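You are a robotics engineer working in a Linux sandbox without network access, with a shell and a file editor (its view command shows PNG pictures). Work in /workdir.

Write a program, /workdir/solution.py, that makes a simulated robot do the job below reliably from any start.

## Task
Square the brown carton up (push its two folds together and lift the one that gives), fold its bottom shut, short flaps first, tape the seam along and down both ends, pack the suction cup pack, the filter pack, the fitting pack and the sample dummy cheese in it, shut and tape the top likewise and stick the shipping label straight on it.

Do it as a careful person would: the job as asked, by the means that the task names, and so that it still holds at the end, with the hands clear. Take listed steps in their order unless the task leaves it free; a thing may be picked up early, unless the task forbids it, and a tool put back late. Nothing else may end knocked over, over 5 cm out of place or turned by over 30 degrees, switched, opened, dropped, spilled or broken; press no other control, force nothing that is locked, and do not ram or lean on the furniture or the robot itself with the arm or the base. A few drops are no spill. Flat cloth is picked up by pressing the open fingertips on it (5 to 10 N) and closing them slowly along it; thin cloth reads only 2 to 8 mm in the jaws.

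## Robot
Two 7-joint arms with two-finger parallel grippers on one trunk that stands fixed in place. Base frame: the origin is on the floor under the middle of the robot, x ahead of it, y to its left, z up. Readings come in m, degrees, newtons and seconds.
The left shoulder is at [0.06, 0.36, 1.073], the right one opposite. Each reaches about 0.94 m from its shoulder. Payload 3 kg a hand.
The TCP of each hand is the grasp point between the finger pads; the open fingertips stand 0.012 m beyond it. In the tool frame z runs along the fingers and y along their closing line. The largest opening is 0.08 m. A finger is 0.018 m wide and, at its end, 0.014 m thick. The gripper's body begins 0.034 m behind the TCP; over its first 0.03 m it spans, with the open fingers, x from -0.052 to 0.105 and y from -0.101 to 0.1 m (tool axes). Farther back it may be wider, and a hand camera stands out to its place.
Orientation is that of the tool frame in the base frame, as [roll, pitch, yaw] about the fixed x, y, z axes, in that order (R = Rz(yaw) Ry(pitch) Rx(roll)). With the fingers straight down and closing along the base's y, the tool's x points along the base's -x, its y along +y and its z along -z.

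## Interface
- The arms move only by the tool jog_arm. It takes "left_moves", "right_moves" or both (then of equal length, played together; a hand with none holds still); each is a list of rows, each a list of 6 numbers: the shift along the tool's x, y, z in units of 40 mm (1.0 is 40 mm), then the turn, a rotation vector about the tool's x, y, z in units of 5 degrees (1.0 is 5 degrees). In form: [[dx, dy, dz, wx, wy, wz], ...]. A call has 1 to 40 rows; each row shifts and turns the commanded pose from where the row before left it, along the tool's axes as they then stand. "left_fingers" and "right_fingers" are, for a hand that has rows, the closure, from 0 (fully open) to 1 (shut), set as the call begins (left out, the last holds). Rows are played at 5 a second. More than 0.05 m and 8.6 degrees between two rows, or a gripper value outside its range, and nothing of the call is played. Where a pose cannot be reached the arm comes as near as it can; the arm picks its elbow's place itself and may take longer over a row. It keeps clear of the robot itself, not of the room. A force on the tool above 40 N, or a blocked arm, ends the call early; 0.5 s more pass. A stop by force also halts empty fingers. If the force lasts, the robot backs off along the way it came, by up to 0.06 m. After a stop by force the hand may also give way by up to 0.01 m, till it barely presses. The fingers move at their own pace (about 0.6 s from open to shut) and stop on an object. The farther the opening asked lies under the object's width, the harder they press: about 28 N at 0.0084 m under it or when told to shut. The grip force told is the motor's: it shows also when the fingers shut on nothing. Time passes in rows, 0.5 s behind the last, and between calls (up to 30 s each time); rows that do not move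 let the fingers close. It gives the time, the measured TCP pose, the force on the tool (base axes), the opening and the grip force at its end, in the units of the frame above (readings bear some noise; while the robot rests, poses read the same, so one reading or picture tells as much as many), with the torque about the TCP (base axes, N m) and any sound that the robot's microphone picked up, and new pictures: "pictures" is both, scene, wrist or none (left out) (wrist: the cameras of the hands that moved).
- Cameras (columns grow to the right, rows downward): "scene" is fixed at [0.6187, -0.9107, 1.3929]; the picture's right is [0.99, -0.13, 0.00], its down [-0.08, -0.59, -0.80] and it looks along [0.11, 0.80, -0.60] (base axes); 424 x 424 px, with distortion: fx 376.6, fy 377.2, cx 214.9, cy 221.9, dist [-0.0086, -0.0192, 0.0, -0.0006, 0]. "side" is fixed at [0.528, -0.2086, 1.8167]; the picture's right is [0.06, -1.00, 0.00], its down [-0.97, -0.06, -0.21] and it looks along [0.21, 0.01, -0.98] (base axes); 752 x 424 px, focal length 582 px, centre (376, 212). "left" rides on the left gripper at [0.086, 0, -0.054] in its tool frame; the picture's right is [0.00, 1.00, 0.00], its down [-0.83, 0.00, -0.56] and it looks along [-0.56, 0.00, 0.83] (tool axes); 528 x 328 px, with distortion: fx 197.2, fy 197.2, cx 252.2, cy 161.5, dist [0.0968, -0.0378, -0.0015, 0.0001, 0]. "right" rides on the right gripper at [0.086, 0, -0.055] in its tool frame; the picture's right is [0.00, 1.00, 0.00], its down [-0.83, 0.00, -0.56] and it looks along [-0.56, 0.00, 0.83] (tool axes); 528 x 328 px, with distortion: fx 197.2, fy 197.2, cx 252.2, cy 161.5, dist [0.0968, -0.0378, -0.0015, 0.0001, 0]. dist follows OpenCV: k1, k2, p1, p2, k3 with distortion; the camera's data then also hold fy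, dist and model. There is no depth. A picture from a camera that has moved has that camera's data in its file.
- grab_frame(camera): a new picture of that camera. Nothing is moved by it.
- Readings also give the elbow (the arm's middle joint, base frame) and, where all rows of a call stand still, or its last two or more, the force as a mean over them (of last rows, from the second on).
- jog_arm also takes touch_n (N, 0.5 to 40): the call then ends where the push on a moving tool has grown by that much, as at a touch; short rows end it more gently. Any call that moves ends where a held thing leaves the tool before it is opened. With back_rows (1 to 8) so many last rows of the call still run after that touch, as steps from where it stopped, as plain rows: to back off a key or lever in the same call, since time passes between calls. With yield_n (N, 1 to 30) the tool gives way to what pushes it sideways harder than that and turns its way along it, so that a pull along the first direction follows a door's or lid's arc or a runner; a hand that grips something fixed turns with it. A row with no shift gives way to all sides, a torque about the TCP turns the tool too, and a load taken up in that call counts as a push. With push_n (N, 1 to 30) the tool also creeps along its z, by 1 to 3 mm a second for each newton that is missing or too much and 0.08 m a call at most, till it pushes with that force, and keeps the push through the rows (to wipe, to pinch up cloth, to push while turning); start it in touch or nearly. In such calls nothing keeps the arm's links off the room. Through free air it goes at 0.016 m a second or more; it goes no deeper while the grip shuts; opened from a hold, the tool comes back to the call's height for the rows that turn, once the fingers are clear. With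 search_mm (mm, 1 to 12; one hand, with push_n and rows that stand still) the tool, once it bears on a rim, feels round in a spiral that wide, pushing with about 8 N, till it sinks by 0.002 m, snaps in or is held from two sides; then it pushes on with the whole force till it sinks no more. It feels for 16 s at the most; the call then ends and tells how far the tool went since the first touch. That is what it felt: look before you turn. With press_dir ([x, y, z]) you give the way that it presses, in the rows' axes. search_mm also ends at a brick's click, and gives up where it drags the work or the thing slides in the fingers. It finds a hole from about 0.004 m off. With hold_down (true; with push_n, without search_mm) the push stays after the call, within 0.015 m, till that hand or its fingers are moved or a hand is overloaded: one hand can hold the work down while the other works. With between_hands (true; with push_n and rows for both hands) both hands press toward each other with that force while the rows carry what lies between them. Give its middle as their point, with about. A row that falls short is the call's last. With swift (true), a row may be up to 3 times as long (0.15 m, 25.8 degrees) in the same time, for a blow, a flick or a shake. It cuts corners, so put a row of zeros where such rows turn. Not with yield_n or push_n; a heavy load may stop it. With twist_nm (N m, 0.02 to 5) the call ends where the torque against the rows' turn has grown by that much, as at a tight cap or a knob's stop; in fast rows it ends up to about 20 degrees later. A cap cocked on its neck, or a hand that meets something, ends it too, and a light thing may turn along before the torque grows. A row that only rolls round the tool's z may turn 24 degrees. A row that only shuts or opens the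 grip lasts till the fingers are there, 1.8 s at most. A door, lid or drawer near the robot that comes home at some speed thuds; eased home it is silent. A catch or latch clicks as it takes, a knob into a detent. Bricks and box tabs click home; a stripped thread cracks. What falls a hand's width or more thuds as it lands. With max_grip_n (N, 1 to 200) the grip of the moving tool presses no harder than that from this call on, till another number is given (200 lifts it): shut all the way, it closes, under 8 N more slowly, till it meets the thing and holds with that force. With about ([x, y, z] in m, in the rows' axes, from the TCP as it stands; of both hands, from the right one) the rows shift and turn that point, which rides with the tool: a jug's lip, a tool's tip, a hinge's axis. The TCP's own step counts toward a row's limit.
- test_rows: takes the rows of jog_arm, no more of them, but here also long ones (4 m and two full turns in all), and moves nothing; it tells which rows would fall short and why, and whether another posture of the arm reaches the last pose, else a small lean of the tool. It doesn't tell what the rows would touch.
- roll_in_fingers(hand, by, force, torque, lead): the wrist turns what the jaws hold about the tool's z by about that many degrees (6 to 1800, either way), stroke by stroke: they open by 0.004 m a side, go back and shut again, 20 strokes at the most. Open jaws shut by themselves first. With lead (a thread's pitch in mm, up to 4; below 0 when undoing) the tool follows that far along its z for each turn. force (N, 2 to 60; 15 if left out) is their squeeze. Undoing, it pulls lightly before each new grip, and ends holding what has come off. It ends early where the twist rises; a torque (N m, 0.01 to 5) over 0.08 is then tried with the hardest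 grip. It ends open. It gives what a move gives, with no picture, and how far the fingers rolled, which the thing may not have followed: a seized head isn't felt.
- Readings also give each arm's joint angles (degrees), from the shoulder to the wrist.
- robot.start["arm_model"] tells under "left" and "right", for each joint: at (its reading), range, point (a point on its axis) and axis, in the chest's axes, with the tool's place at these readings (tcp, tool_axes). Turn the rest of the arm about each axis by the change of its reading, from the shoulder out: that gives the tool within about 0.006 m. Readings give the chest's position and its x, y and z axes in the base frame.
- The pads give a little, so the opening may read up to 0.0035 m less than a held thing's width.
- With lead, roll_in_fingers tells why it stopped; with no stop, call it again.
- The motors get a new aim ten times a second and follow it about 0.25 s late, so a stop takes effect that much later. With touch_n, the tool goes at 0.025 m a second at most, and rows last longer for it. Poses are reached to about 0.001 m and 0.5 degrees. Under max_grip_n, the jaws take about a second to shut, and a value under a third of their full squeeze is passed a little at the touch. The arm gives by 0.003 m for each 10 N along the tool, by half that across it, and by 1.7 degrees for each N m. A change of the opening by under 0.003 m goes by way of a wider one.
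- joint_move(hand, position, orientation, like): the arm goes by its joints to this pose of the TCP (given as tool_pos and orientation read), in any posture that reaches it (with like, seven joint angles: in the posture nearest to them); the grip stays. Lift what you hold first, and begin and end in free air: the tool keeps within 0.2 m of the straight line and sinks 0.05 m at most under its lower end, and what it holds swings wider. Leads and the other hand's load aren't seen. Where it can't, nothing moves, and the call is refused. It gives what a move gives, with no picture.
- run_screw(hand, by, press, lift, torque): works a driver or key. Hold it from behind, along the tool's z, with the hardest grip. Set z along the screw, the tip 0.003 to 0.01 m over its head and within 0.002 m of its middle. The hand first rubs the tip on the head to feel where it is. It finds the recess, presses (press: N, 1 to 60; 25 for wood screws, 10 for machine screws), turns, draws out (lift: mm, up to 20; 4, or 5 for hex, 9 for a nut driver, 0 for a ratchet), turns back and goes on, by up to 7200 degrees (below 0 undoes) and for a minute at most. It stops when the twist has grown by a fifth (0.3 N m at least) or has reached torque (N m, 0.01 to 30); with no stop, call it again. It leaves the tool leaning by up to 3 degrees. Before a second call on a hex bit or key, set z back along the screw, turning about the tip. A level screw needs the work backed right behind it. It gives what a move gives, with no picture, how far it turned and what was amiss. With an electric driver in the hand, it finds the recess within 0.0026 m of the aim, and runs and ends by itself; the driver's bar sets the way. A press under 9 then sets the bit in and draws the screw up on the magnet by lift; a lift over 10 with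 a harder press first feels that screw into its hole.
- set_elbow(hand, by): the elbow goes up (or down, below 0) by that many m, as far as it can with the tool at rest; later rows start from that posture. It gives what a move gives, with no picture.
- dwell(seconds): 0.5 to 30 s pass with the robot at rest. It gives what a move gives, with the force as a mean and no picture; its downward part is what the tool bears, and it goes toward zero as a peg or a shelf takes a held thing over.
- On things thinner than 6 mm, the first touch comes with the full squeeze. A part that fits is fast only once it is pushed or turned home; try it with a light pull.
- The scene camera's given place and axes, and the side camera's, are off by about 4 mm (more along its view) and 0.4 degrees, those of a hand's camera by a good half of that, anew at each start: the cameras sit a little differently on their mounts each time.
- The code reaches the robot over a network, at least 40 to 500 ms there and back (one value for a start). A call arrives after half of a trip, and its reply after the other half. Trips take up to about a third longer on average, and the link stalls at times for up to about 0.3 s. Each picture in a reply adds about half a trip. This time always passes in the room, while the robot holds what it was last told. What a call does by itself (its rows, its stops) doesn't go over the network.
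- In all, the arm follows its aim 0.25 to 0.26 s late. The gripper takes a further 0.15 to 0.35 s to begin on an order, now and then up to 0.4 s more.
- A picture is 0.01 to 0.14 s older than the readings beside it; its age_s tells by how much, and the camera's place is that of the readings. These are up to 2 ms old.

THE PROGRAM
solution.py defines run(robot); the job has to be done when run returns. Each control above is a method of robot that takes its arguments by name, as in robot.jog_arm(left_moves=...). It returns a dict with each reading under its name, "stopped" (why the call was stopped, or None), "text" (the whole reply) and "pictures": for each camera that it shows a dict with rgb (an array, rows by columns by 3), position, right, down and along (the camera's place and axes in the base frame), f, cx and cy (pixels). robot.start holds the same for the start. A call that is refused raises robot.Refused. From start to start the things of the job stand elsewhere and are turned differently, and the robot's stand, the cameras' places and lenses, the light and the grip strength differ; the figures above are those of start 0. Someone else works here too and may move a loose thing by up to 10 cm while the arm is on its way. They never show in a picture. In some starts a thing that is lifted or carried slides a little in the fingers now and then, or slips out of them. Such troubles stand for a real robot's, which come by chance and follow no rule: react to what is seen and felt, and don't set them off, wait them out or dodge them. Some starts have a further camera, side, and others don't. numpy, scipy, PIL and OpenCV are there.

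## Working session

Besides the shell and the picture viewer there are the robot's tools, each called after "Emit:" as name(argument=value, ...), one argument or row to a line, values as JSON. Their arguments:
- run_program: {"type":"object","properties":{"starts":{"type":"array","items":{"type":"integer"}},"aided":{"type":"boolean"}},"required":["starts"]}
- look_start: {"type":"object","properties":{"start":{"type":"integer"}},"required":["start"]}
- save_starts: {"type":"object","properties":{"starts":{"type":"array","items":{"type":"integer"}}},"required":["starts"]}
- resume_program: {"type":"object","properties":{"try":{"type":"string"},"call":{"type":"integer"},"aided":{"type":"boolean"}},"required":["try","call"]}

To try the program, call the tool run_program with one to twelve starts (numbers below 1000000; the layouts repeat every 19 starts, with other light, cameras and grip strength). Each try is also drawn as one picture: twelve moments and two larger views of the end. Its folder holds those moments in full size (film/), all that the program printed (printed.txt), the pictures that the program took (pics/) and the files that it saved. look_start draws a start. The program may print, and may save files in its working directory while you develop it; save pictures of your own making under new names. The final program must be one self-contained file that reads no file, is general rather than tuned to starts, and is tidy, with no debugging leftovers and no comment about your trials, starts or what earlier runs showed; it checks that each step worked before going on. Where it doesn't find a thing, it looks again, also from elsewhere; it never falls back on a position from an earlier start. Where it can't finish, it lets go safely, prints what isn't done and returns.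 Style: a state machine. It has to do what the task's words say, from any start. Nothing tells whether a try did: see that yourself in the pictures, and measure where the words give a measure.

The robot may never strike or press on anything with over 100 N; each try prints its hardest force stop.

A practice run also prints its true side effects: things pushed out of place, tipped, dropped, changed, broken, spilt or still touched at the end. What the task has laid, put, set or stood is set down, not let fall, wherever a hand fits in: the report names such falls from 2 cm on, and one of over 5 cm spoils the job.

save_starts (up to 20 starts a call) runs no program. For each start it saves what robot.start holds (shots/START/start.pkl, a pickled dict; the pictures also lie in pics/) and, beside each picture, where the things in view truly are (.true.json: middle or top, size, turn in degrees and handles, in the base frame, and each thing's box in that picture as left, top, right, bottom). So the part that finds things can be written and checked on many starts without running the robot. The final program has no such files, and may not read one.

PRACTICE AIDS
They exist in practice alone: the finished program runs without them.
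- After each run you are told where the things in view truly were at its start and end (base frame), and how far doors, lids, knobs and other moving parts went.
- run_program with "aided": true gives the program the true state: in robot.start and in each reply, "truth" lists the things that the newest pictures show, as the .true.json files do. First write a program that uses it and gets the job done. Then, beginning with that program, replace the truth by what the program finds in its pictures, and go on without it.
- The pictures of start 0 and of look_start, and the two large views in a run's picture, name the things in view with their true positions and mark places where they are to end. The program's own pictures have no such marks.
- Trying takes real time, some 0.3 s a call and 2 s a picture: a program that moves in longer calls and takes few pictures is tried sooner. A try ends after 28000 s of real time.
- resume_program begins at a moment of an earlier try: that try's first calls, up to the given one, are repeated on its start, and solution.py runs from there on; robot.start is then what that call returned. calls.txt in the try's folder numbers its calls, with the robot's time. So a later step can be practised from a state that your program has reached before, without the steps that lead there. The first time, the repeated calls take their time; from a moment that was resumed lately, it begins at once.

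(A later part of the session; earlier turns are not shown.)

```bash
cd /workdir && sed -n 1,420p src/p6_job.py
```

```text
# ---------------------------------------------------------------- poses at the carton and with the tape gun
# A standing carton is a Place at the height of its long flaps' hinges, heading along its seam.

def resting(hand, beside=-0.2):
    """Where an idle hand waits while the other one works at y = beside."""
    out = max(0.18 if hand == "left" else 0.6, SIDE[hand] * beside + 0.38)
    return pointing(np.array([0.66, SIDE[hand] * out, 1.07]), X, 105)


def on_flap(hinge, inward, fold, r, way, dip, face=1):
    """Fingertips on a flap's outer (1) or inner (-1) face, r from its hinge, when it is folded in by fold."""
    normal = face * (Z * sin(fold) - inward * cos(fold))
    pose = pointing(hinge + r * (inward * sin(fold) + Z * cos(fold)), way, dip)
    return pose.shifted(normal * (0.002 + 0.009 * abs(normal @ pose.R[:, 0])))


def on_long_flap(box, hand, a, fold, r, dip, face=1):
    inward = -SIDE[hand] * box.across
    return on_flap(box.at(a, SIDE[hand] * 0.076), inward, fold, r, inward, dip, face)


def long_flap_way(box, hand):
    """The poses in which a hand folds its long flap in. It slides toward the hinge, which holds the carton down."""
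    stages = [(-66, 0.058, 48), (-40, 0.066, 44), (-20, 0.0605, 40), (0, 0.055, 38), (20, 0.051, 38),
              (40, 0.049, 38), (60, 0.048, 38), (75, 0.048, 38), (90, 0.048, 38)]
    return [on_long_flap(box, hand, 0.02 if hand == "left" else 0.04, *stage) for stage in stages]


def on_short_flap(box, hand, fold, r):
    """The left hand works on the near short flap and the right one on the far one."""
    inward, dip = SIDE[hand] * box.along, 45 if hand == "left" else 90
    return on_flap(box.at(-SIDE[hand] * 0.103, 0, -0.004), inward, fold, r, box.along, dip)


def on_wall(box, hand, half, dip, roll=0.0):
    """Open fingertips on the middle of a long wall, the carton being rolled about the line between the hands."""
    middle, inward = box.at(0, 0, -0.047), -SIDE[hand] * box.across
    pose = pointing(middle - inward * (half + 0.009 * abs(sin(dip))), inward, dip)
    return pose.turned(rot(box.across, roll), middle)


def label_place(box):
    """Where the label belongs: on the right half of the top, lengthwise."""
    return Place(box.at(0, -0.03), box.yaw)


def on_label(label, hand, a, h):
    """Fingertips over a label on the shut carton; the left hand leans to get that far."""
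    pose = pointing(label.at(a, 0, h), -label.along, 75)
    return pose if hand == "right" else pose.turned(rot(label.along, -25), pose.tip).up(0.005)


def on_handle(middle, to_head, side, tilt):
    """The hand on the gun's handle, coming from that side of the gun and tilted toward its head."""
    return Pose(middle + 0.026 * to_head, frame(to_head * sin(tilt) - side * cos(tilt), -to_head))


def on_lying_gun(gun, tilt=22):
    return on_handle(gun.at(0, 0, 0.029), gun.along, Z, tilt)


def on_gun(roller, way, lean, tilt, length):
    """The hand that holds the gun's roller at this place, the gun leaning ahead in the way it is drawn."""
    to_head, to_roll = -Z * cos(lean) - way * sin(lean), Z * sin(lean) - way * cos(lean)
    return on_handle(roller - length * to_head + 0.033 * to_roll, to_head, np.cross(to_head, to_roll), tilt)


# ---------------------------------------------------------------- the job

class Job:
    """The state machine. Each state does one step, checks it and returns the next state."""

    TABLE_GUESS = 0.74
    WIDTH, FLOOR = 0.153, 0.008
    GUN_WEIGHT = 4.0
    ROLLER_PUSH = 6.0
    END_LEAN = 51
    TAPE_LEG = {False: 0.048, True: 0.043}
    RIM = {False: 0.172, True: 0.098}
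    DAB_CLOSURE = {"left": 0.95, "right": 0.6}
    # After a setback in a state: the state to go on with, how often, and the hands that let go for it, last first.
    RETRIES = {
        "survey": ("survey", 1, HANDS),
        "clear_room": ("clear_room", 6, HANDS),
        "lay_straight": ("lay_straight", 3, HANDS),
        "square_up": ("lay_straight", 3, HANDS),
        "true_up": ("true_up", 3, HANDS),
        "spread_flaps": ("see_again", 3, HANDS),
        "fold_short_flaps": ("see_again", 3, HANDS),
        "fold_left_flap": ("see_again", 3, HANDS[::-1]),
        "fold_right_flap": ("fold_right_flap", 3, ["right"]),
        "hold_flaps": ("see_again", 3, HANDS),
        "see_seam": ("see_again", 3, HANDS),
        "take_gun": ("take_gun", 5, ["right"]),
        "aim_gun": ("return_gun", 3, []),
        "tape_far_half": ("shift_hold", 2, []),
        "shift_hold": ("tape_near_half", 2, []),
        "tape_near_half": ("cut_tape", 2, []),
        "cut_tape": ("cut_tape", 4, []),
        "taping": ("return_gun", 3, ["left"]),
        "return_gun": ("return_gun", 4, []),
        "fetch_gun": ("fetch_gun", 3, HANDS),
        "check_tape": ("see_again", 2, HANDS),
        "turn_over": ("see_again", 2, HANDS),
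        "pack": ("check_packed", 8, HANDS),
        "check_packed": ("check_packed", 2, HANDS),
        "take_label": ("take_label", 3, HANDS),
        "lay_label": ("take_label", 2, HANDS),
        "pin_label": ("press_label", 1, HANDS),
        "press_label": ("press_label", 1, HANDS),
    }
    TAPING = ("tape_far_half", "shift_hold", "tape_near_half", "cut_tape")

    def __init__(self, robot):
        self.robot, self.arms = robot, Arms(robot)
        self.table, self.mount, self.wood = self.TABLE_GUESS, {}, {}
        self.cruise = 1.08
        self.site = self.spot = self.sheet_spot = self.lying = None
        self.box, self.skew, self.flaps, self.upright = None, 0.0, "up", False
        self.gun_home, self.gun_tilt, self.gun_length, self.roller_height = None, 0.0, 0.0, 0.0
        self.load, self.labeller, self.dragged, self.packed = None, None, None, []
        self.tries, self.setbacks = Counter(), Counter()
        self.undone = dict.fromkeys(["square the carton up", "shut and tape its bottom",
                                     *("pack the " + item.name for item in ITEMS),
                                     "shut and tape its top", "stick the label on"])

    def run(self):
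        state = self.survey
        while state:
            self.tries[state.__name__] += 1
            try:
                state = state()
            except Exception as setback:
                print(f"{state.__name__}: {setback}")
                state = self.recover(state.__name__)
        print("Not done: " + "; ".join(self.undone) if self.undone else "The job is done.")

    def done(self, step):
        self.undone.pop(step, None)

    # ------------------------------------------------------------ after a setback

    def recover(self, name):
        """Frees the hands and gives the state to go on with, or None to give up."""
        if name in self.TAPING and not (self.holds("right") and self.setbacks[name] < self.RETRIES[name][1]):
            name = "taping"
        self.setbacks[name] += 1
        following, limit, hands = self.RETRIES.get(name, (None, 0, HANDS))
        go_on = self.setbacks[name] <= limit
        if not go_on and name in ("take_gun", "return_gun", "fetch_gun") and self.flaps == "taped":
            following, hands, go_on = "check_tape", HANDS, True
        for hand in reversed(hands if go_on else HANDS):
            for step in (self.put_back, self.open_and_rise, self.stand_by):
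                try:
                    self.arms.true_up(hand)
                    step(hand)
                except (Setback, self.robot.Refused) as setback:
                    print(f"while letting go: {setback}")
        if "left" in hands and self.flaps == "shut":
            self.flaps = "ajar"
        return getattr(self, following) if go_on else None

    def holds(self, hand):
        return bool(self.load) and self.load.hand == hand and self.arms.width(hand) > 0.6 * self.load.width

    def put_back(self, hand):
        """Sets down what the hand still holds: where it came from or, if it is the carton, straight below."""
        arms, pose = self.arms, self.arms.aim[hand]
        if self.holds(hand) and self.load.pose is None:
            arms.go(hand, pose.up(-0.05), touch_n=2.5, step=0.004)
        elif self.holds(hand):
            if norm((pose.p - self.load.pose.p)[:2]) > 0.02:
                arms.go(hand, arms.within_reach(hand, pose.up(0.1)))
                self.travel(**{hand: self.load.pose.up(0.04)})
            self.set_down(self.load)
        if self.load and self.load.hand == hand:
            self.load = None

    def open_and_rise(self, hand):
        arms, pose = self.arms, self.arms.aim[hand]
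        arms.grip(hand, max(1 - (arms.width(hand) + 0.02) / OPENING, 0), max_grip_n=200)
        if pose.p[2] < self.cruise:
            arms.go(hand, arms.within_reach(hand, pose.shifted(0.015 * Z - 0.04 * pose.R[:, 2])), step=0.015)

    def see_again(self):
        """Looks for the carton anew and takes the work on its flaps up where it broke off."""
        self.see_box()
        states = {"half shut": self.fold_left_flap, "ajar": self.fold_right_flap, "taped": self.turn_over}
        return states.get(self.flaps, self.spread_flaps)

    # ------------------------------------------------------------ moving about and looking

    def travel(self, lf=None, rf=None, **goals):
        """Takes hands up, across above everything on the table and down to these poses."""
        arms, ways = self.arms, {}
        for hand, goal in goals.items():
            over = [pose.at_height(max(pose.p[2], self.cruise)) for pose in (arms.aim[hand], goal)]
            ways[hand] = [arms.within_reach(hand, pose) for pose in over] + [goal]
        arms.move(**ways, lf=lf, rf=rf, step=0.046, turn=8.1)
        arms.true_up(*goals)

    def stand_by(self, *hands, beside=-0.2):
        """Takes idle hands aside, well clear of work at y = beside, and out of a wound posture."""
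        arms, goals = self.arms, {}
        for hand in hands:
            here, rest = arms.aim[hand].p, resting(hand, beside)
            if here[2] < rest.p[2] - 0.01 or SIDE[hand] * (rest.p[1] - here[1]) > 0.02:
                goals[hand] = rest
        stuck = False
        try:
            if goals:
                self.travel(**goals)
        except Setback:
            stuck = True
            if any(arms.pose(hand).p[2] < self.cruise - 0.02 for hand in goals):
                raise
        for hand in hands:
            if arms.wound(hand) or stuck and hand in goals:
                arms.swing_to(hand, resting(hand, beside))

    def reach_in(self, force=6, **goals):
        """The last bit of an approach, which nothing may stop."""
        stopped = self.arms.move(**goals, touch_n=force, step=0.005)
        if stopped and max(norm(self.arms.pose(hand).p - goal.p) for hand, goal in goals.items()) > 0.004:
            raise Setback("a hand met something on its way in")

    def look(self, hand):
        """A picture from a hand's camera. The first one, with the fingers open, also calibrates it."""
        picture, tool = self.robot.grab_frame(camera=hand)["pictures"][hand], self.arms.pose(hand)
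        if hand not in self.mount:
            self.mount[hand] = Shot(picture, tool).find_mount(Shot(self.robot.start["pictures"][hand], tool))
            self.wood[hand] = Shot(picture, tool).wood(self.table)
        return Shot(picture, tool, self.mount[hand]).balance(self.wood[hand])

    def look_from(self, hand, x, y, z=1.07, way=X):
        pose = self.arms.within_reach(hand, pointing(np.array([x, y, z]), way, 105))
        self.travel(**{hand: pose, hand[0] + "f": 0})
        return self.look(hand)

    def search(self, name, find, views, shots=()):
        """What find sees in these pictures, or else from one of these views (hand, x, y)."""
        found = find(shots) if shots else None
        for hand, x, y in views:
            if found is None:
                self.stand_by(OTHER[hand], beside=y)
                found = find([self.look_from(hand, x, y)])
        if found is None:
            raise Setback(f"the {name} is not to be seen")
        return found

    def on_table(self, x, y):
        return np.array([x, y, self.table])

    def see_item(self, item, shots=()):
        return self.search(item.name, lambda s: item.find(s, self.on_table(0.72, 0.05), (0.22, 0.33)),
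                           [("left", 0.66, 0.16), ("left", 0.74, 0.05), ("right", 0.7, -0.1), ("left", 0.6, 0.28),
                            ("right", 0.66, -0.35)], shots)

    def see_sheet(self, shots=()):
        return self.search("flat carton", lambda s: FLAT_CARTON.find(s, self.on_table(0.72, -0.3), (0.16, 0.2)),
                           [("right", 0.66, -0.28), ("right", 0.72, -0.36), ("right", 0.6, -0.2)], shots)

    def see_gun(self):
        """The tape gun, if it lies ready to be taken; else None. The left hand may be holding flaps."""
        views = [(*self.site.gun.at(0.05)[:2], self.table + 0.24), (0.66, -0.6), (0.72, -0.52), (0.68, -0.72)]
        for view in views:
            gun = find_gun([self.look_from("right", *view)], self.on_table(0.78, -0.58), (0.22, 0.28))
            if gun:
                return gun if self.lies_ready(gun) else None
        return None

    def lies_ready(self, gun, spare=0.0):
        room = min(self.box.p[1] - max(gun.p[1], gun.at(0.128)[1]) - 0.19, gun.p[0] - 0.56,
                   self.arms.slack("right", on_lying_gun(gun).up(0.11)))
        return room > spare and abs(wrap(gun.yaw)) < 50 - 400 * spare

    def see_fallen_gun(self):
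        """Looks behind and beside the carton for the gun, and gives its pose."""
        y, shots = self.box.p[1], []
        for view in ((0.78, y + 0.02), (0.8, y - 0.1, 1.07, Y), (0.78, y - 0.12), (0.62, y - 0.2), (0.68, -0.58)):
            shots.append(self.look_from("right", *view))
            for solid in [Solid(self.box, (0.112, 0.082), self.box.p[2] + 0.006), *self.site.loose()]:
                shots[-1].hide(solid.corners(self.table))
        pose = GunModel().find(shots, self.on_table(0.76, -0.42), (0.26, 0.42))
        if pose is None:
            raise Setback("the tape gun is not to be seen")
        return pose

    def see_label(self, shots=()):
        return self.search("label", lambda s: LABEL.find(s, self.on_table(0.88, 0.05), (0.13, 0.25)),
                           [("left", 0.74, 0.1), ("right", 0.74, -0.1), ("left", 0.74, 0.22)], shots)

    def locate_box(self, shot):
        """Takes the standing carton's place from this picture, looking farther afield if it isn't plain nearby."""
        for reach, least in ((0.03 if self.flaps == "up" else 0.018, 0.46), (0.11, 0.35)):
            box, skew = find_box(shot, self.box, self.skew, self.flaps, reach)
            if box.score > least:
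                self.box, self.skew = box, skew
                return True
        return False

    def see_box(self, way=X):
        """Looks down at the standing carton and gives the picture."""
        self.stand_by("left", beside=self.box.p[1])
        for aside, above in ((0.0, 0.17), (-0.05, 0.22)):
            shot = self.look_from("right", *self.box.at(0, aside, above), way)
            if self.locate_box(shot):
                return shot
        raise Setback("the carton is not to be seen")

    # ------------------------------------------------------------ making room

    def survey(self):
        arms = self.arms
        arms.move(**{hand: arms.aim[hand].at_height(self.cruise) for hand in HANDS}, lf=0, rf=0)
        for hand in reversed(HANDS):
            arms.swing_to(hand, resting(hand))
        right, left = self.look("right"), self.look("left")
        middle = self.look_from("right", 0.66, -0.25)
        self.feel_table(self.see_sheet([middle]))
        items = {item: self.see_item(item, [left, middle]) for item in ITEMS}
        gun = self.search("tape gun", lambda shots: find_gun(shots, self.on_table(0.78, -0.6), (0.2, 0.24)),
                          [("right", 0.72, -0.52), ("right", 0.68, -0.72)], [right])
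        self.site = Site(arms, self.table, [left, middle, right], items, self.see_sheet([middle]), gun,
                         self.see_label([left, middle]))
        self.spot, self.sheet_spot = self.site.work_spot(), self.site.squaring_spot()
        self.cruise = self.table + 0.2
        return self.clear_room

    def feel_table(self, sheet):
        """Finds the table's height by touching the flat carton."""
        pose = pointing(sheet.at(0, 0, 0.013), sheet.across, 90)
        self.travel(right=self.arms.within_reach("right", pose.up(0.03)))
        if not self.arms.go("right", self.arms.aim["right"].up(-0.06), touch_n=3, step=0.005):
            raise Setback("the table is not to be felt")
        self.table = self.arms.pose("right").tip[2] - 0.013
        self.arms.go("right", self.arms.aim["right"].up(0.1))

    def clear_room(self):
        """Moves one item that is in the way of the carton, or that the carton would shut in."""
        site = self.site
        sweep = [block(place, (-0.19, 0.19), (-0.134, 0.134), 2) for place in site.slide_route(self.sheet_spot)[1:]]
        zone = site.work_zone(self.spot, self.sheet_spot) + sweep
        in_way = [item for item, place in site.items.items()
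                  if min(solid.gap(footprint(place, *item.spans)).min() for solid in zone) < -0.004]
        shut_in = [item for item in ITEMS
                   if item not in in_way and self.tries[item.name] < 2 and site.shut_in(item, self.spot)]
        plans = (lambda item: site.carry(item, self.spot, zone + site.sheet(), site.sheet(), False),
                 lambda item: site.slide(item, site.sheet(), site.sheet(), item in in_way))
        for plan in plans if self.tries["clear_room"] < 16 else ():
            for item in in_way + shut_in:
                move = plan(item)
                if move:
                    self.shift_item(item, *move, site.sheet())
                    return self.clear_room
        if in_way:
            raise Setback(f"the {in_way[0].name} can't be moved out of the way")
        return self.lay_straight

    def hover(self, item, grip):
        """Looks at an item from just above a grip. Gives the grip put right, or None if the item has moved."""
        hand, old, size = grip.hand, self.site.items[item], item.size
        self.stand_by(OTHER[hand], beside=grip.pose.p[1])
        self.travel(**{hand: grip.pose.up(0.09), hand[0] + "f": 0})
        new = self.site.items[item] = item.find([self.look(hand)], old.p, (0.13, 0.13)) or self.see_item(item)
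        if norm(new.p - old.p) > 0.012 or abs(wrap(new.yaw - old.yaw, 180)) > 10 or item.size != size:
            return None
        return grip.moved(old, new)

    def pick(self, grip):
        arms, hand = self.arms, grip.hand
        try:
            self.travel_down(hand, grip.pose, grip.closure)
            self.reach_in(**{hand: grip.pose})
        except Setback:
            self.site.blocked.append(grip)
            raise
        self.load = grip
        arms.grip(hand, 1)
        self.check_grip()
        arms.go(hand, grip.pose.up(LIFT), step=0.015)
        self.check_grip()

    def travel_down(self, hand, pose, closure):
        self.arms.go(hand, [self.arms.within_reach(hand, pose.up(0.09)), pose.up(0.032)], closure, step=0.015)

    def check_grip(self):
        hand, _, width = self.load
        if not -0.006 < self.arms.width(hand) - width < 0.004:
            raise Setback(f"the {hand} hand's jaws read {self.arms.width(hand):.3f} m instead of {width:.3f} m")

    def set_down(self, grip):
        """Lowers the load till the table bears it, and lets go."""
        self.arms.go(grip.hand, grip.pose.up(-0.008), touch_n=3, step=0.004)
        self.arms.grip(grip.hand, grip.closure)
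        self.load = None

    def shift_item(self, item, grip, goal, solids):
        """Carries or slides an item to a new place and looks where it has come to lie."""
        arms, hand = self.arms, grip.hand
        end = grip.moved(self.site.items[item], goal)
        self.stand_by(OTHER[hand], beside=end.pose.p[1])
        grip = self.hover(item, grip)
        if grip is None:
            return
        if grip.width:
            low = self.site.low_way(item, grip, goal, solids)
            self.pick(grip)
            if low:
                arms.go(hand, [end.pose.up(LIFT), end.pose.up(0.016)], step=0.025)
            else:
                self.travel(**{hand: end.pose.up(0.016)})
            self.load = end
            self.check_grip()
            self.set_down(end)
        else:
            self.travel_down(hand, grip.pose.up(-0.02), grip.closure)
            if not arms.go(hand, grip.pose.up(-0.025), touch_n=2, step=0.004):
```

```bash
cd /workdir && sed -n 420,800p src/p6_job.py
```

```text
            if not arms.go(hand, grip.pose.up(-0.025), touch_n=2, step=0.004):
                raise Setback(f"the {item.name} is not to be felt")
            arms.press(hand, 5)
            arms.press(hand, 5, to=arms.aim[hand].shifted(goal.p - self.site.items[item].p), step=0.006)
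        self.tries[item.name] += 1
        self.site.items[item] = goal
        arms.go(hand, arms.within_reach(hand, arms.aim[hand].up(0.09)), step=0.02)
        arms.grip(hand, 0)
        self.site.items[item] = item.find([self.look(hand)], goal.p, (0.13, 0.13)) or self.see_item(item)

    # ------------------------------------------------------------ squaring the carton up

    def lay_straight(self):
        """Slides the flat carton under the fingertips to where both hands get at its folds."""
        arms, site, goal = self.arms, self.site, self.sheet_spot
        self.stand_by("left")
        sheet = site.carton = self.see_sheet([self.look_from("right", *site.carton.p[:2], self.table + 0.23)])
        askew = min(2.5 + 0.5 * self.tries["lay_straight"], 6)
        if norm(sheet.p - goal.p) < 0.014 and abs(sheet.yaw - goal.yaw) < askew:
            return self.square_up
        if self.tries["lay_straight"] > 12:
            raise Setback("the flat carton doesn't come to lie straight")
        # The fingers slip on the card, so they turn ahead of it by as much as it lagged the last time.
        followed = np.clip((sheet.yaw - self.dragged[0]) / self.dragged[1], 0.35, 0.9) if self.dragged else 0.9
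        turn = (goal.yaw - sheet.yaw) / followed
        self.dragged = (sheet.yaw, turn) if abs(turn) > 4 else None
        pose = pointing(sheet.at(0, 0, 0.013), sheet.across, 90)
        self.travel(right=pose.up(0.012))
        if not arms.go("right", pose.up(-0.008), touch_n=3, step=0.004):
            raise Setback("the flat carton is not to be felt")
        arms.press("right", 10)
        pose = arms.aim["right"]
        way = [pose.turned(rot(Z, (place.yaw - sheet.yaw) / followed), sheet.p).shifted(place.p - sheet.p)
               for place in site.slide_route(goal)]
        arms.press("right", 10, to=way, step=0.01, turn=2.5)
        arms.go("right", arms.aim["right"].up(0.05))
        site.carton = goal
        return self.lay_straight

    def square_up(self):
        """Pushes the two folds together and lifts the right one, till the carton lies open on its front wall."""
        arms, sheet = self.arms, self.site.carton
        u = sheet.along

        def axes(lean):
            return pointing(sheet.p, u, 90 - lean).R

        left, right = Pose(sheet.at(-0.196, 0, 0.015), axes(0)), Pose(sheet.at(0.202, 0, 0.017), axes(-20))
        self.travel(left=left.up(0.025), right=right.up(0.025), lf=0.4, rf=0.4)
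        self.reach_in(left=left, right=right)
        arms.press("right", 9, rows=14, toward=-u)
        left, right = arms.pose("left"), arms.pose("right")
        if abs((right.p - left.p) @ u - 0.3805) > 0.008:
            raise Setback("the fingers are not at the carton's folds")
        fold = at_height(left.p + 0.0095 * u, self.table + 0.005)
        offsets = left.R.T @ (left.p - fold), right.R.T @ (right.p - fold - 0.36 * u)

        def both(shear, lift, left_lean, right_lean, shift):
            """The carton opened by shear, standing on its lowest fold with its front wall raised by lift."""
            low = fold + (0.21 + shift) * u
            ends = (low + 0.21 * (Z * sin(lift) - u * cos(lift)),
                    low + 0.15 * (u * cos(shear - lift) + Z * sin(shear - lift)))
            squeeze = 0.0015 * unit(ends[1] - ends[0])
            return [Pose(end + side * squeeze + axes(lean) @ offset, axes(lean))
                    for end, side, lean, offset in zip(ends, (1, -1), (left_lean, -right_lean), offsets)]

        opening = [(10, 0, 0, 20), (20, 0, 0, 16), (30, 0, 0, 12), (40, 2, 3, 10), (50, 10, 10, 10), (60, 18, 16, 12),
                   (75, 28, 22, 15), (90, 35, 28, 18), (105, 38, 34, 18), (118, 40, 40, 18)]
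        easing = [(105, 38, 36, 15), (95, 30, 32, 12), (86, 21, 29, 12), (78, 13, 27, 12), (72, 7, 25, 12)]
        steps = [both(*row, 0.001 * max(row[0] - 40, 0)) for row in opening] + [both(*row, 0.078) for row in easing]
        for part in (steps[:5], steps[5:]):
            arms.move(*zip(*part), step=0.008, turn=3)
            if part[0] is steps[0] and (arms.force("right") - arms.force("left")) @ u < 3:
                raise Setback("the carton has slipped from between the hands")
        left, right = steps[-1]
        arms.move(left=left.shifted(-0.012 * u), right=right.shifted(0.025 * u), step=0.004)
        self.cruise = self.table + 0.25
        self.lying = Place(at_height(fold + 0.183 * u, self.table), sheet.yaw)
        return self.stand_up

    def stand_up(self):
        """Takes the opened carton by its upper bottom flap and stands it on its top flaps."""
        arms, lying = self.arms, self.lying
        u, v = lying.along, lying.across
        grip = Pose(lying.at(0.002, -0.107, 0.138), rot(Z, -22) @ frame(v, -u))
        self.travel(right=resting("right"), left=grip.shifted(-0.05 * v), lf=0.3)
        self.reach_in(left=grip)
        self.load = Grip("left", None, 0.003)
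        arms.grip("left", 1)
        self.check_card("left")
        end = self.spot.at(-0.034, 0.068)
        way = [grip.up(0.015)]
        for f in np.linspace(0.1, 1, 10):
            tip, turn = 90 * min(f / 0.7, 1), max(f - 0.3, 0) / 0.7
            middle = grip.p + f * (end - grip.p)
            height = self.table + 0.231 * sin(tip) + 0.137 * cos(tip) + 0.015
            way.append(Pose(at_height(middle, height), rot(Z, -turn * lying.yaw) @ rot(-u, tip) @ grip.R))
        arms.go("left", way, step=0.015, turn=4)
        self.check_card("left")
        arms.go("left", way[-1].up(-0.022), touch_n=2.5, step=0.003)
        arms.grip("left", 0.5)
        self.load = None
        arms.go("left", arms.aim["left"].shifted(-0.05 * arms.aim["left"].R[:, 2]))
        self.cruise = self.table + 0.31
        self.box, self.skew = Place(self.spot.at(0.015, 0, self.RIM[False]), 0.0), -27.0
        return self.true_up

    def check_card(self, hand):
        if not 0.0015 < self.arms.width(hand) < 0.0065:
            raise Setback(f"the {hand} hand doesn't hold a flap")

    def true_up(self):
        """Pinches both long flaps and shears the standing carton till it stays square, at its spot."""
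        arms, spot = self.arms, self.spot
        self.see_box()
        box, shear = self.box, self.skew
        if abs(shear) < 3.5 and norm((box.p - spot.p)[:2]) < 0.012 and abs(box.yaw) < 4:
            self.done("square the carton up")
            return self.spread_flaps
        if self.tries["true_up"] > 7:
            raise Setback("the carton doesn't stay square")

        def pinches(place, skew, lift=0.0):
            half = self.WIDTH / 2 * heading(place.yaw + 90 + skew)
            left = pointing(place.at(-0.076, 0, 0.05 + lift) + half, place.along, 66)
            return left, pointing(place.at(0.08, 0, 0.05 + lift) - half, -place.along, 92)

        def sheared(skew, lift=0.005):
            return pinches(Place(at_height(spot.p, box.p[2]) - self.WIDTH / 2 * max(sin(skew), 0) * X, 0.0), skew, lift)

        left, right = pinches(box, shear)
        self.travel(left=arms.within_reach("left", left.up(0.045)), right=right.up(0.045), lf=0.55, rf=0.55)
        self.reach_in(left=left, right=right, force=3)
        arms.move(left=[left] * 4, right=[right] * 4, lf=1, rf=1)
        for hand in HANDS:
            self.check_card(hand)
        beyond = 44 if shear < -9 else np.clip(-3 * shear, -12, 16) if abs(shear) > 3 else 0
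        arms.move(*zip(pinches(box, shear, 0.005), *map(sheared, np.linspace(shear, beyond, 9))), step=0.01, turn=3)
        arms.wait(12)
        arms.move(*zip(*map(sheared, np.linspace(beyond, 1, 7)), sheared(1, -0.001)), step=0.01, turn=3)
        arms.move(*([pose] * 4 for pose in sheared(1, -0.001)), lf=0.65, rf=0.65)
        arms.move(*(arms.within_reach(hand, pose) for hand, pose in zip(HANDS, sheared(1, 0.05))), step=0.015)
        self.box, self.skew = Place(at_height(spot.p, box.p[2]), 0.0), 0.0
        return self.true_up

    # ------------------------------------------------------------ shutting the flaps

    def spread_flaps(self):
        """Bends both long flaps outward, out of the way of the hands."""
        arms, box = self.arms, self.box
        stages = ((20, 60), (-10, 62), (-40, 66), (-65, 72), (-90, 80), (-112, 85))
        left, right = ([on_long_flap(box, hand, -0.015, fold, 0.058, dip, -1) for fold, dip in stages]
                       for hand in HANDS)
        self.travel(left=arms.within_reach("left", left[0].up(0.035)), right=right[0].up(0.035), lf=0.4, rf=0.4)
        self.reach_in(left=left[0], right=right[0], force=8)
        arms.move(left, right, step=0.01)
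        if min(arms.force(hand)[2] for hand in HANDS) < 2:
            raise Setback("a long flap was missed")
        self.flaps = "spread"
        arms.move(left=arms.within_reach("left", left[-1].up(0.08)), right=right[-1].up(0.08), step=0.02)
        return self.pack if self.upright else self.fold_short_flaps

    def fold_short_flaps(self):
        """Folds both short flaps in, as far beyond level as there is room for, so that they stay down."""
        arms, box = self.arms, self.box
        stages = [(-15, 0.052), (10, 0.05), (35, 0.045), (60, 0.04), (85, 0.036)]
        stages += [(103, 0.035)] if self.upright else [(105, 0.033), (118, 0.032)]
        left, right = ([on_short_flap(box, hand, *stage) for stage in stages] for hand in HANDS)
        before = left[0].shifted(-0.02 * box.along)
        self.stand_by(*HANDS)
        self.travel(left=before, lf=0.3)
        # The right elbow needs time to make way for the left wrist, so the hand comes in slowly from the side.
        self.travel(right=right[0].shifted(0.04 * Z - 0.1 * box.across), rf=0.3)
        arms.go("right", right[0].up(0.035), step=0.01)
        self.reach_in(left=left[0], right=right[0], force=4)
        self.flaps = "folding"
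        arms.move(left[:5], right[:5], step=0.007, turn=4)
        arms.move(left[5:], right[5:], step=0.005, turn=4, touch_n=10)
        arms.wait(8 if self.upright else 2)
        if min(arms.force(hand)[2] for hand in HANDS) < 1.5:
            raise Setback("a short flap was missed")
        arms.move(left[-2:2:-1], right[-2:2:-1], step=0.012)
        arms.go("right", right[0].up(0.03), step=0.012)
        self.stand_by("right")
        arms.go("left", before, step=0.012)
        return self.fold_left_flap

    def fold_left_flap(self):
        """The right hand holds both short flaps down while the left hand folds its long flap over them."""
        arms, box = self.arms, self.box
        way = long_flap_way(box, "left")
        holder = pointing(box.at(0, -0.045, -0.009), box.across, 90)
        self.travel(left=way[0].shifted(0.035 * box.across), right=holder.up(0.065), lf=0.7, rf=0)
        stopped = arms.go("right", holder, touch_n=18, step=0.005)
        if arms.pose("right").tip[2] > box.p[2] if stopped else arms.force("right")[2] < 1.5:
            raise Setback("the short flaps are not under the fingers")
        self.flaps = "half shut"
        self.fold_down("left", way)
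        arms.go("right", holder.up(0.08))
        arms.press("left", 12, hold_down=True)
        return self.fold_right_flap

    def fold_right_flap(self):
        arms, box = self.arms, self.box
        way, left = long_flap_way(box, "right"), long_flap_way(box, "left")
        beside = way[0].shifted(-0.035 * box.across)
        arms.go("right", [beside.up(0.08), beside], 0)
        self.fold_down("right", way)
        left_holds, self.flaps = self.flaps == "half shut", "ajar"
        if left_holds:
            arms.go("left", [*left[-3:3:-1], left[4].up(0.06)], step=0.018)
        return self.hold_flaps

    def fold_down(self, hand, way):
        arms = self.arms
        arms.go(hand, way[:5], 0.7, step=0.012)
        arms.go(hand, way[5:], touch_n=16, step=0.005)
        missed = arms.force(hand)[2] < 2 and self.flaps != "ajar"
        if missed or norm(arms.pose(hand).p - way[-1].p) > 0.009:
            raise Setback(f"the {hand} flap doesn't fold down")

    def hold_flaps(self):
        """The left hand holds both long flaps down at the near end, which frees the right hand."""
        arms, box = self.arms, self.box
        straddle = pointing(box.at(-0.082, 0, 0.006), box.along, 60)
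        arc = ((0.022, 0.085), (0.022, 0.042), (0.014, 0.034), (0.0064, 0.024), (0.0016, 0.012), (0, 0.004))
        way = [straddle.shifted(aside * box.across + above * Z) for aside, above in arc]
        arms.go("left", way[0], 0.3, step=0.025)
        arms.go("left", way[1:], step=0.012)
        arms.press("left", 15, rows=12, hold_down=True)
        if abs(arms.pose("left").tip[2] - box.p[2] - 0.006) > 0.005:
            raise Setback("the long flaps don't go down level")
        self.flaps = "shut"
        arms.go("right", arms.aim["right"].shifted(0.05 * Z - 0.03 * box.across), 0)
        return self.see_seam

    def see_seam(self):
        """Looks where the shut carton stands, and that the left hand holds it astride the seam."""
        if not self.locate_box(self.look_from("right", *self.box.at(0.04, 0, 0.14), self.box.across)):
            raise Setback("the shut carton is not to be seen")
        offset = self.arms.pose("left").tip - self.box.at(-0.082)
        if abs(offset @ self.box.across) > 0.018 or abs(offset @ self.box.along) > 0.022:
            raise Setback("the carton has moved under the left hand")
        return self.take_gun

    # ------------------------------------------------------------ taping

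    def take_gun(self):
        arms = self.arms
        for _ in range(4):
            old, gun = self.site.gun, self.see_gun()
            if gun is None:
                return self.fetch_gun
            self.site.gun = gun
            if norm(gun.p - old.p) < 0.02:
                break
        self.gun_home = self.gun_home or gun
        self.gun_tilt, self.gun_length = 41.0, 0.235
        grip = on_lying_gun(gun)
        self.travel_down("right", grip, 0.3)
        self.reach_in(right=grip)
        self.load = Grip("right", grip, 0.023)
        arms.grip("right", 1)
        self.check_grip()
        self.undone.setdefault("put the tape gun back")
        arms.go("right", grip.up(0.11), step=0.012)
        arms.true_up("right")
        self.load = self.load._replace(pose=on_lying_gun(self.gun_home, 28))
        self.check_grip()
        return self.return_gun if self.flaps == "taped" else self.aim_gun

    def roller(self, a, h, lean):
        """The right hand's pose with the gun's roller over the seam, a from its middle and h above the rim."""
        return on_gun(self.box.at(a, 0, h), -self.box.along, lean, self.gun_tilt, self.gun_length)

    def roller_offset(self):
        """The roller's place in the tool's axes."""
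        model = self.roller(0, 0, 0)
        return model.R.T @ (self.box.p - model.p)

    def roller_place(self):
        """Where the roller is by the hand's readings: how far along the seam and how far above the rim."""
        hand = self.arms.pose("right")
        offset = hand.p + hand.R @ self.roller_offset() - self.box.p
        return offset @ self.box.along, offset[2]

    def gun_beside(self, a):
        """Two poses of the upright gun to the right of the carton: just above the table and just above the rim."""
        heights = self.table + 0.06 - self.box.p[2], 0.04
        return [self.roller(a, height, 12).shifted(-0.15 * self.box.across) for height in heights]

    def swing_gun(self, start, goal):
        """Poses that turn the gun from start to goal while its head goes straight and so stays near the table."""
        offset, way = self.roller_offset(), []
        for f in np.linspace(0.125, 1, 8):
            R = self.arms.between("right", start, goal, f).R
            head = (1 - f) * (start.p + start.R @ offset) + f * (goal.p + goal.R @ offset)
            way.append(self.arms.within_reach("right", Pose(head - R @ offset, R)))
        return way

    def roller_touch(self, a, h, lean, force):
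        """Goes toward this place of the roller till it touches, and tells where that is."""
        if not self.arms.go("right", self.roller(a, h, lean), touch_n=force, step=0.003):
            raise Setback("the tape gun's roller has missed the carton")
        return self.roller_place()

    def aim_gun(self):
        """Brings the roller in line with the seam, as the left hand's camera sees it, and against the far end."""
        arms, box, roller = self.arms, self.box, self.roller
        low, high = self.gun_beside(0.07)
        way = [*self.swing_gun(arms.aim["right"], low), high, roller(0.1, 0.04, 12), roller(0.135, 0.03, 12)]
        arms.go("right", way, step=0.03, turn=7)
        for _ in range(4):
            aside = find_roller(self.look("left"), box.at(0.135, 0, 0.03), box.across)
            if aside is None or abs(aside) < 0.0025:
                break
            self.gun_tilt += np.degrees(aside / 0.209)
            arms.go("right", [roller(0.135, 0.03, 12)] * 2, turn=3)
        self.check_grip()
        if aside is None or abs(aside) > 0.005:
            raise Setback("the tape gun's roller is not to be seen over the seam")
        depth = self.TAPE_LEG[self.upright]
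        arms.go("right", [roller(0.135, -0.01, 10), roller(0.133, -depth, 4), roller(0.133, -depth, 4)], step=0.015)
        arms.heard.clear()
        self.box = Place(box.at(self.roller_touch(0.102, -depth, 4, 2)[0] - 0.1205), box.yaw)
        self.roller_height = 0.012
        return self.tape_far_half

    def roll_on_end(self, end, height, first_push, turn=0):
        """Rolls up or down the far (1) or near (-1) end to this height, and gives the roller's place there."""
        arms, box, start = self.arms, self.box, self.arms.aim["right"]
        a, h = self.roller_place()
        roller, inward, shift = box.at(a, 0, h), -end * box.along, np.zeros(3)
        # Under load the gun turns in the jaws, so the hand presses in the way that leaves the roller where it is.
        way = np.cross(box.across, roller - start.p)
        for rolled in (0, 0, 0, 0, 0.25, 0.5, 0.75, 1):
            push = -arms.force("right") @ inward
            if rolled or push < first_push:
                step = np.clip(0.0015 * (self.ROLLER_PUSH - push), -0.008, 0.0035)
                shift += step * (way / (way @ inward) if 1.5 < push < 9 else inward)
                pose = start.turned(rot(box.across, -turn * rolled), roller).shifted(shift).up(rolled * (height - h))
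                arms.go("right", [pose] * 4, step=0.005, turn=2)
                self.check_gun()
        return box.at(a, 0, height)

    def roll(self, stations):
        """Rolls along the seam through these (place, lean), keeping the roller's push steady."""
        for a, lean in stations:
            self.arms.go("right", [self.roller(a, self.roller_height, lean)] * 4, step=0.008, turn=3)
            push = self.arms.force("right")[2] + self.GUN_WEIGHT
            self.roller_height += np.clip((push - 7.5) / 3500, -0.002, 0.002)
            self.check_gun()

    def check_gun(self):
        if not self.holds("right"):
            raise Setback("the tape gun has slipped out")

    def tape_runs(self):
        """Whether tape has been heard to unroll since it was last heard to snap."""
        return [sound for sound in self.arms.heard if sound in ("rip", "snap")][-1:] == ["rip"]

    def tape_far_half(self):
        """Draws the tape up the far end, round the edge and along the seam as far as the left hand allows."""
        arms = self.arms
        self.roll_on_end(1, -0.007, 5.3)
        arms.go("right", [self.roller(0.133, -0.007, 12)] * 2, step=0.008, turn=3)
        arms.true_up("right")
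        way = [(0.122, 0.004), (0.118, 0.015), (0.108, 0.02), (0.099, 0.02)]
        arms.go("right", [self.roller(a, h, 12) for a, h in way], step=0.005)
        self.gun_length += (self.roller_touch(0.099, 0.002, 12, 3)[1] - 0.0135) / cos(12)
        self.roll([(0.106, 12), (0.085, 12), (0.06, 12), (0.038, 12)])
        return self.shift_hold

    def shift_hold(self):
        """The left hand makes way for the gun and holds its flap from the side."""
        arms, box = self.arms, self.box
        beside = pointing(box.at(0, 0.058, 0.004), -box.across, 55)
        arms.true_up("left")
        lifted = arms.aim["left"].up(0.04)
        arms.go("left", [lifted, lifted.shifted(0.02 * Z + 0.12 * box.across - 0.03 * box.along),
                         beside.shifted(0.05 * (Z + box.across))])
```

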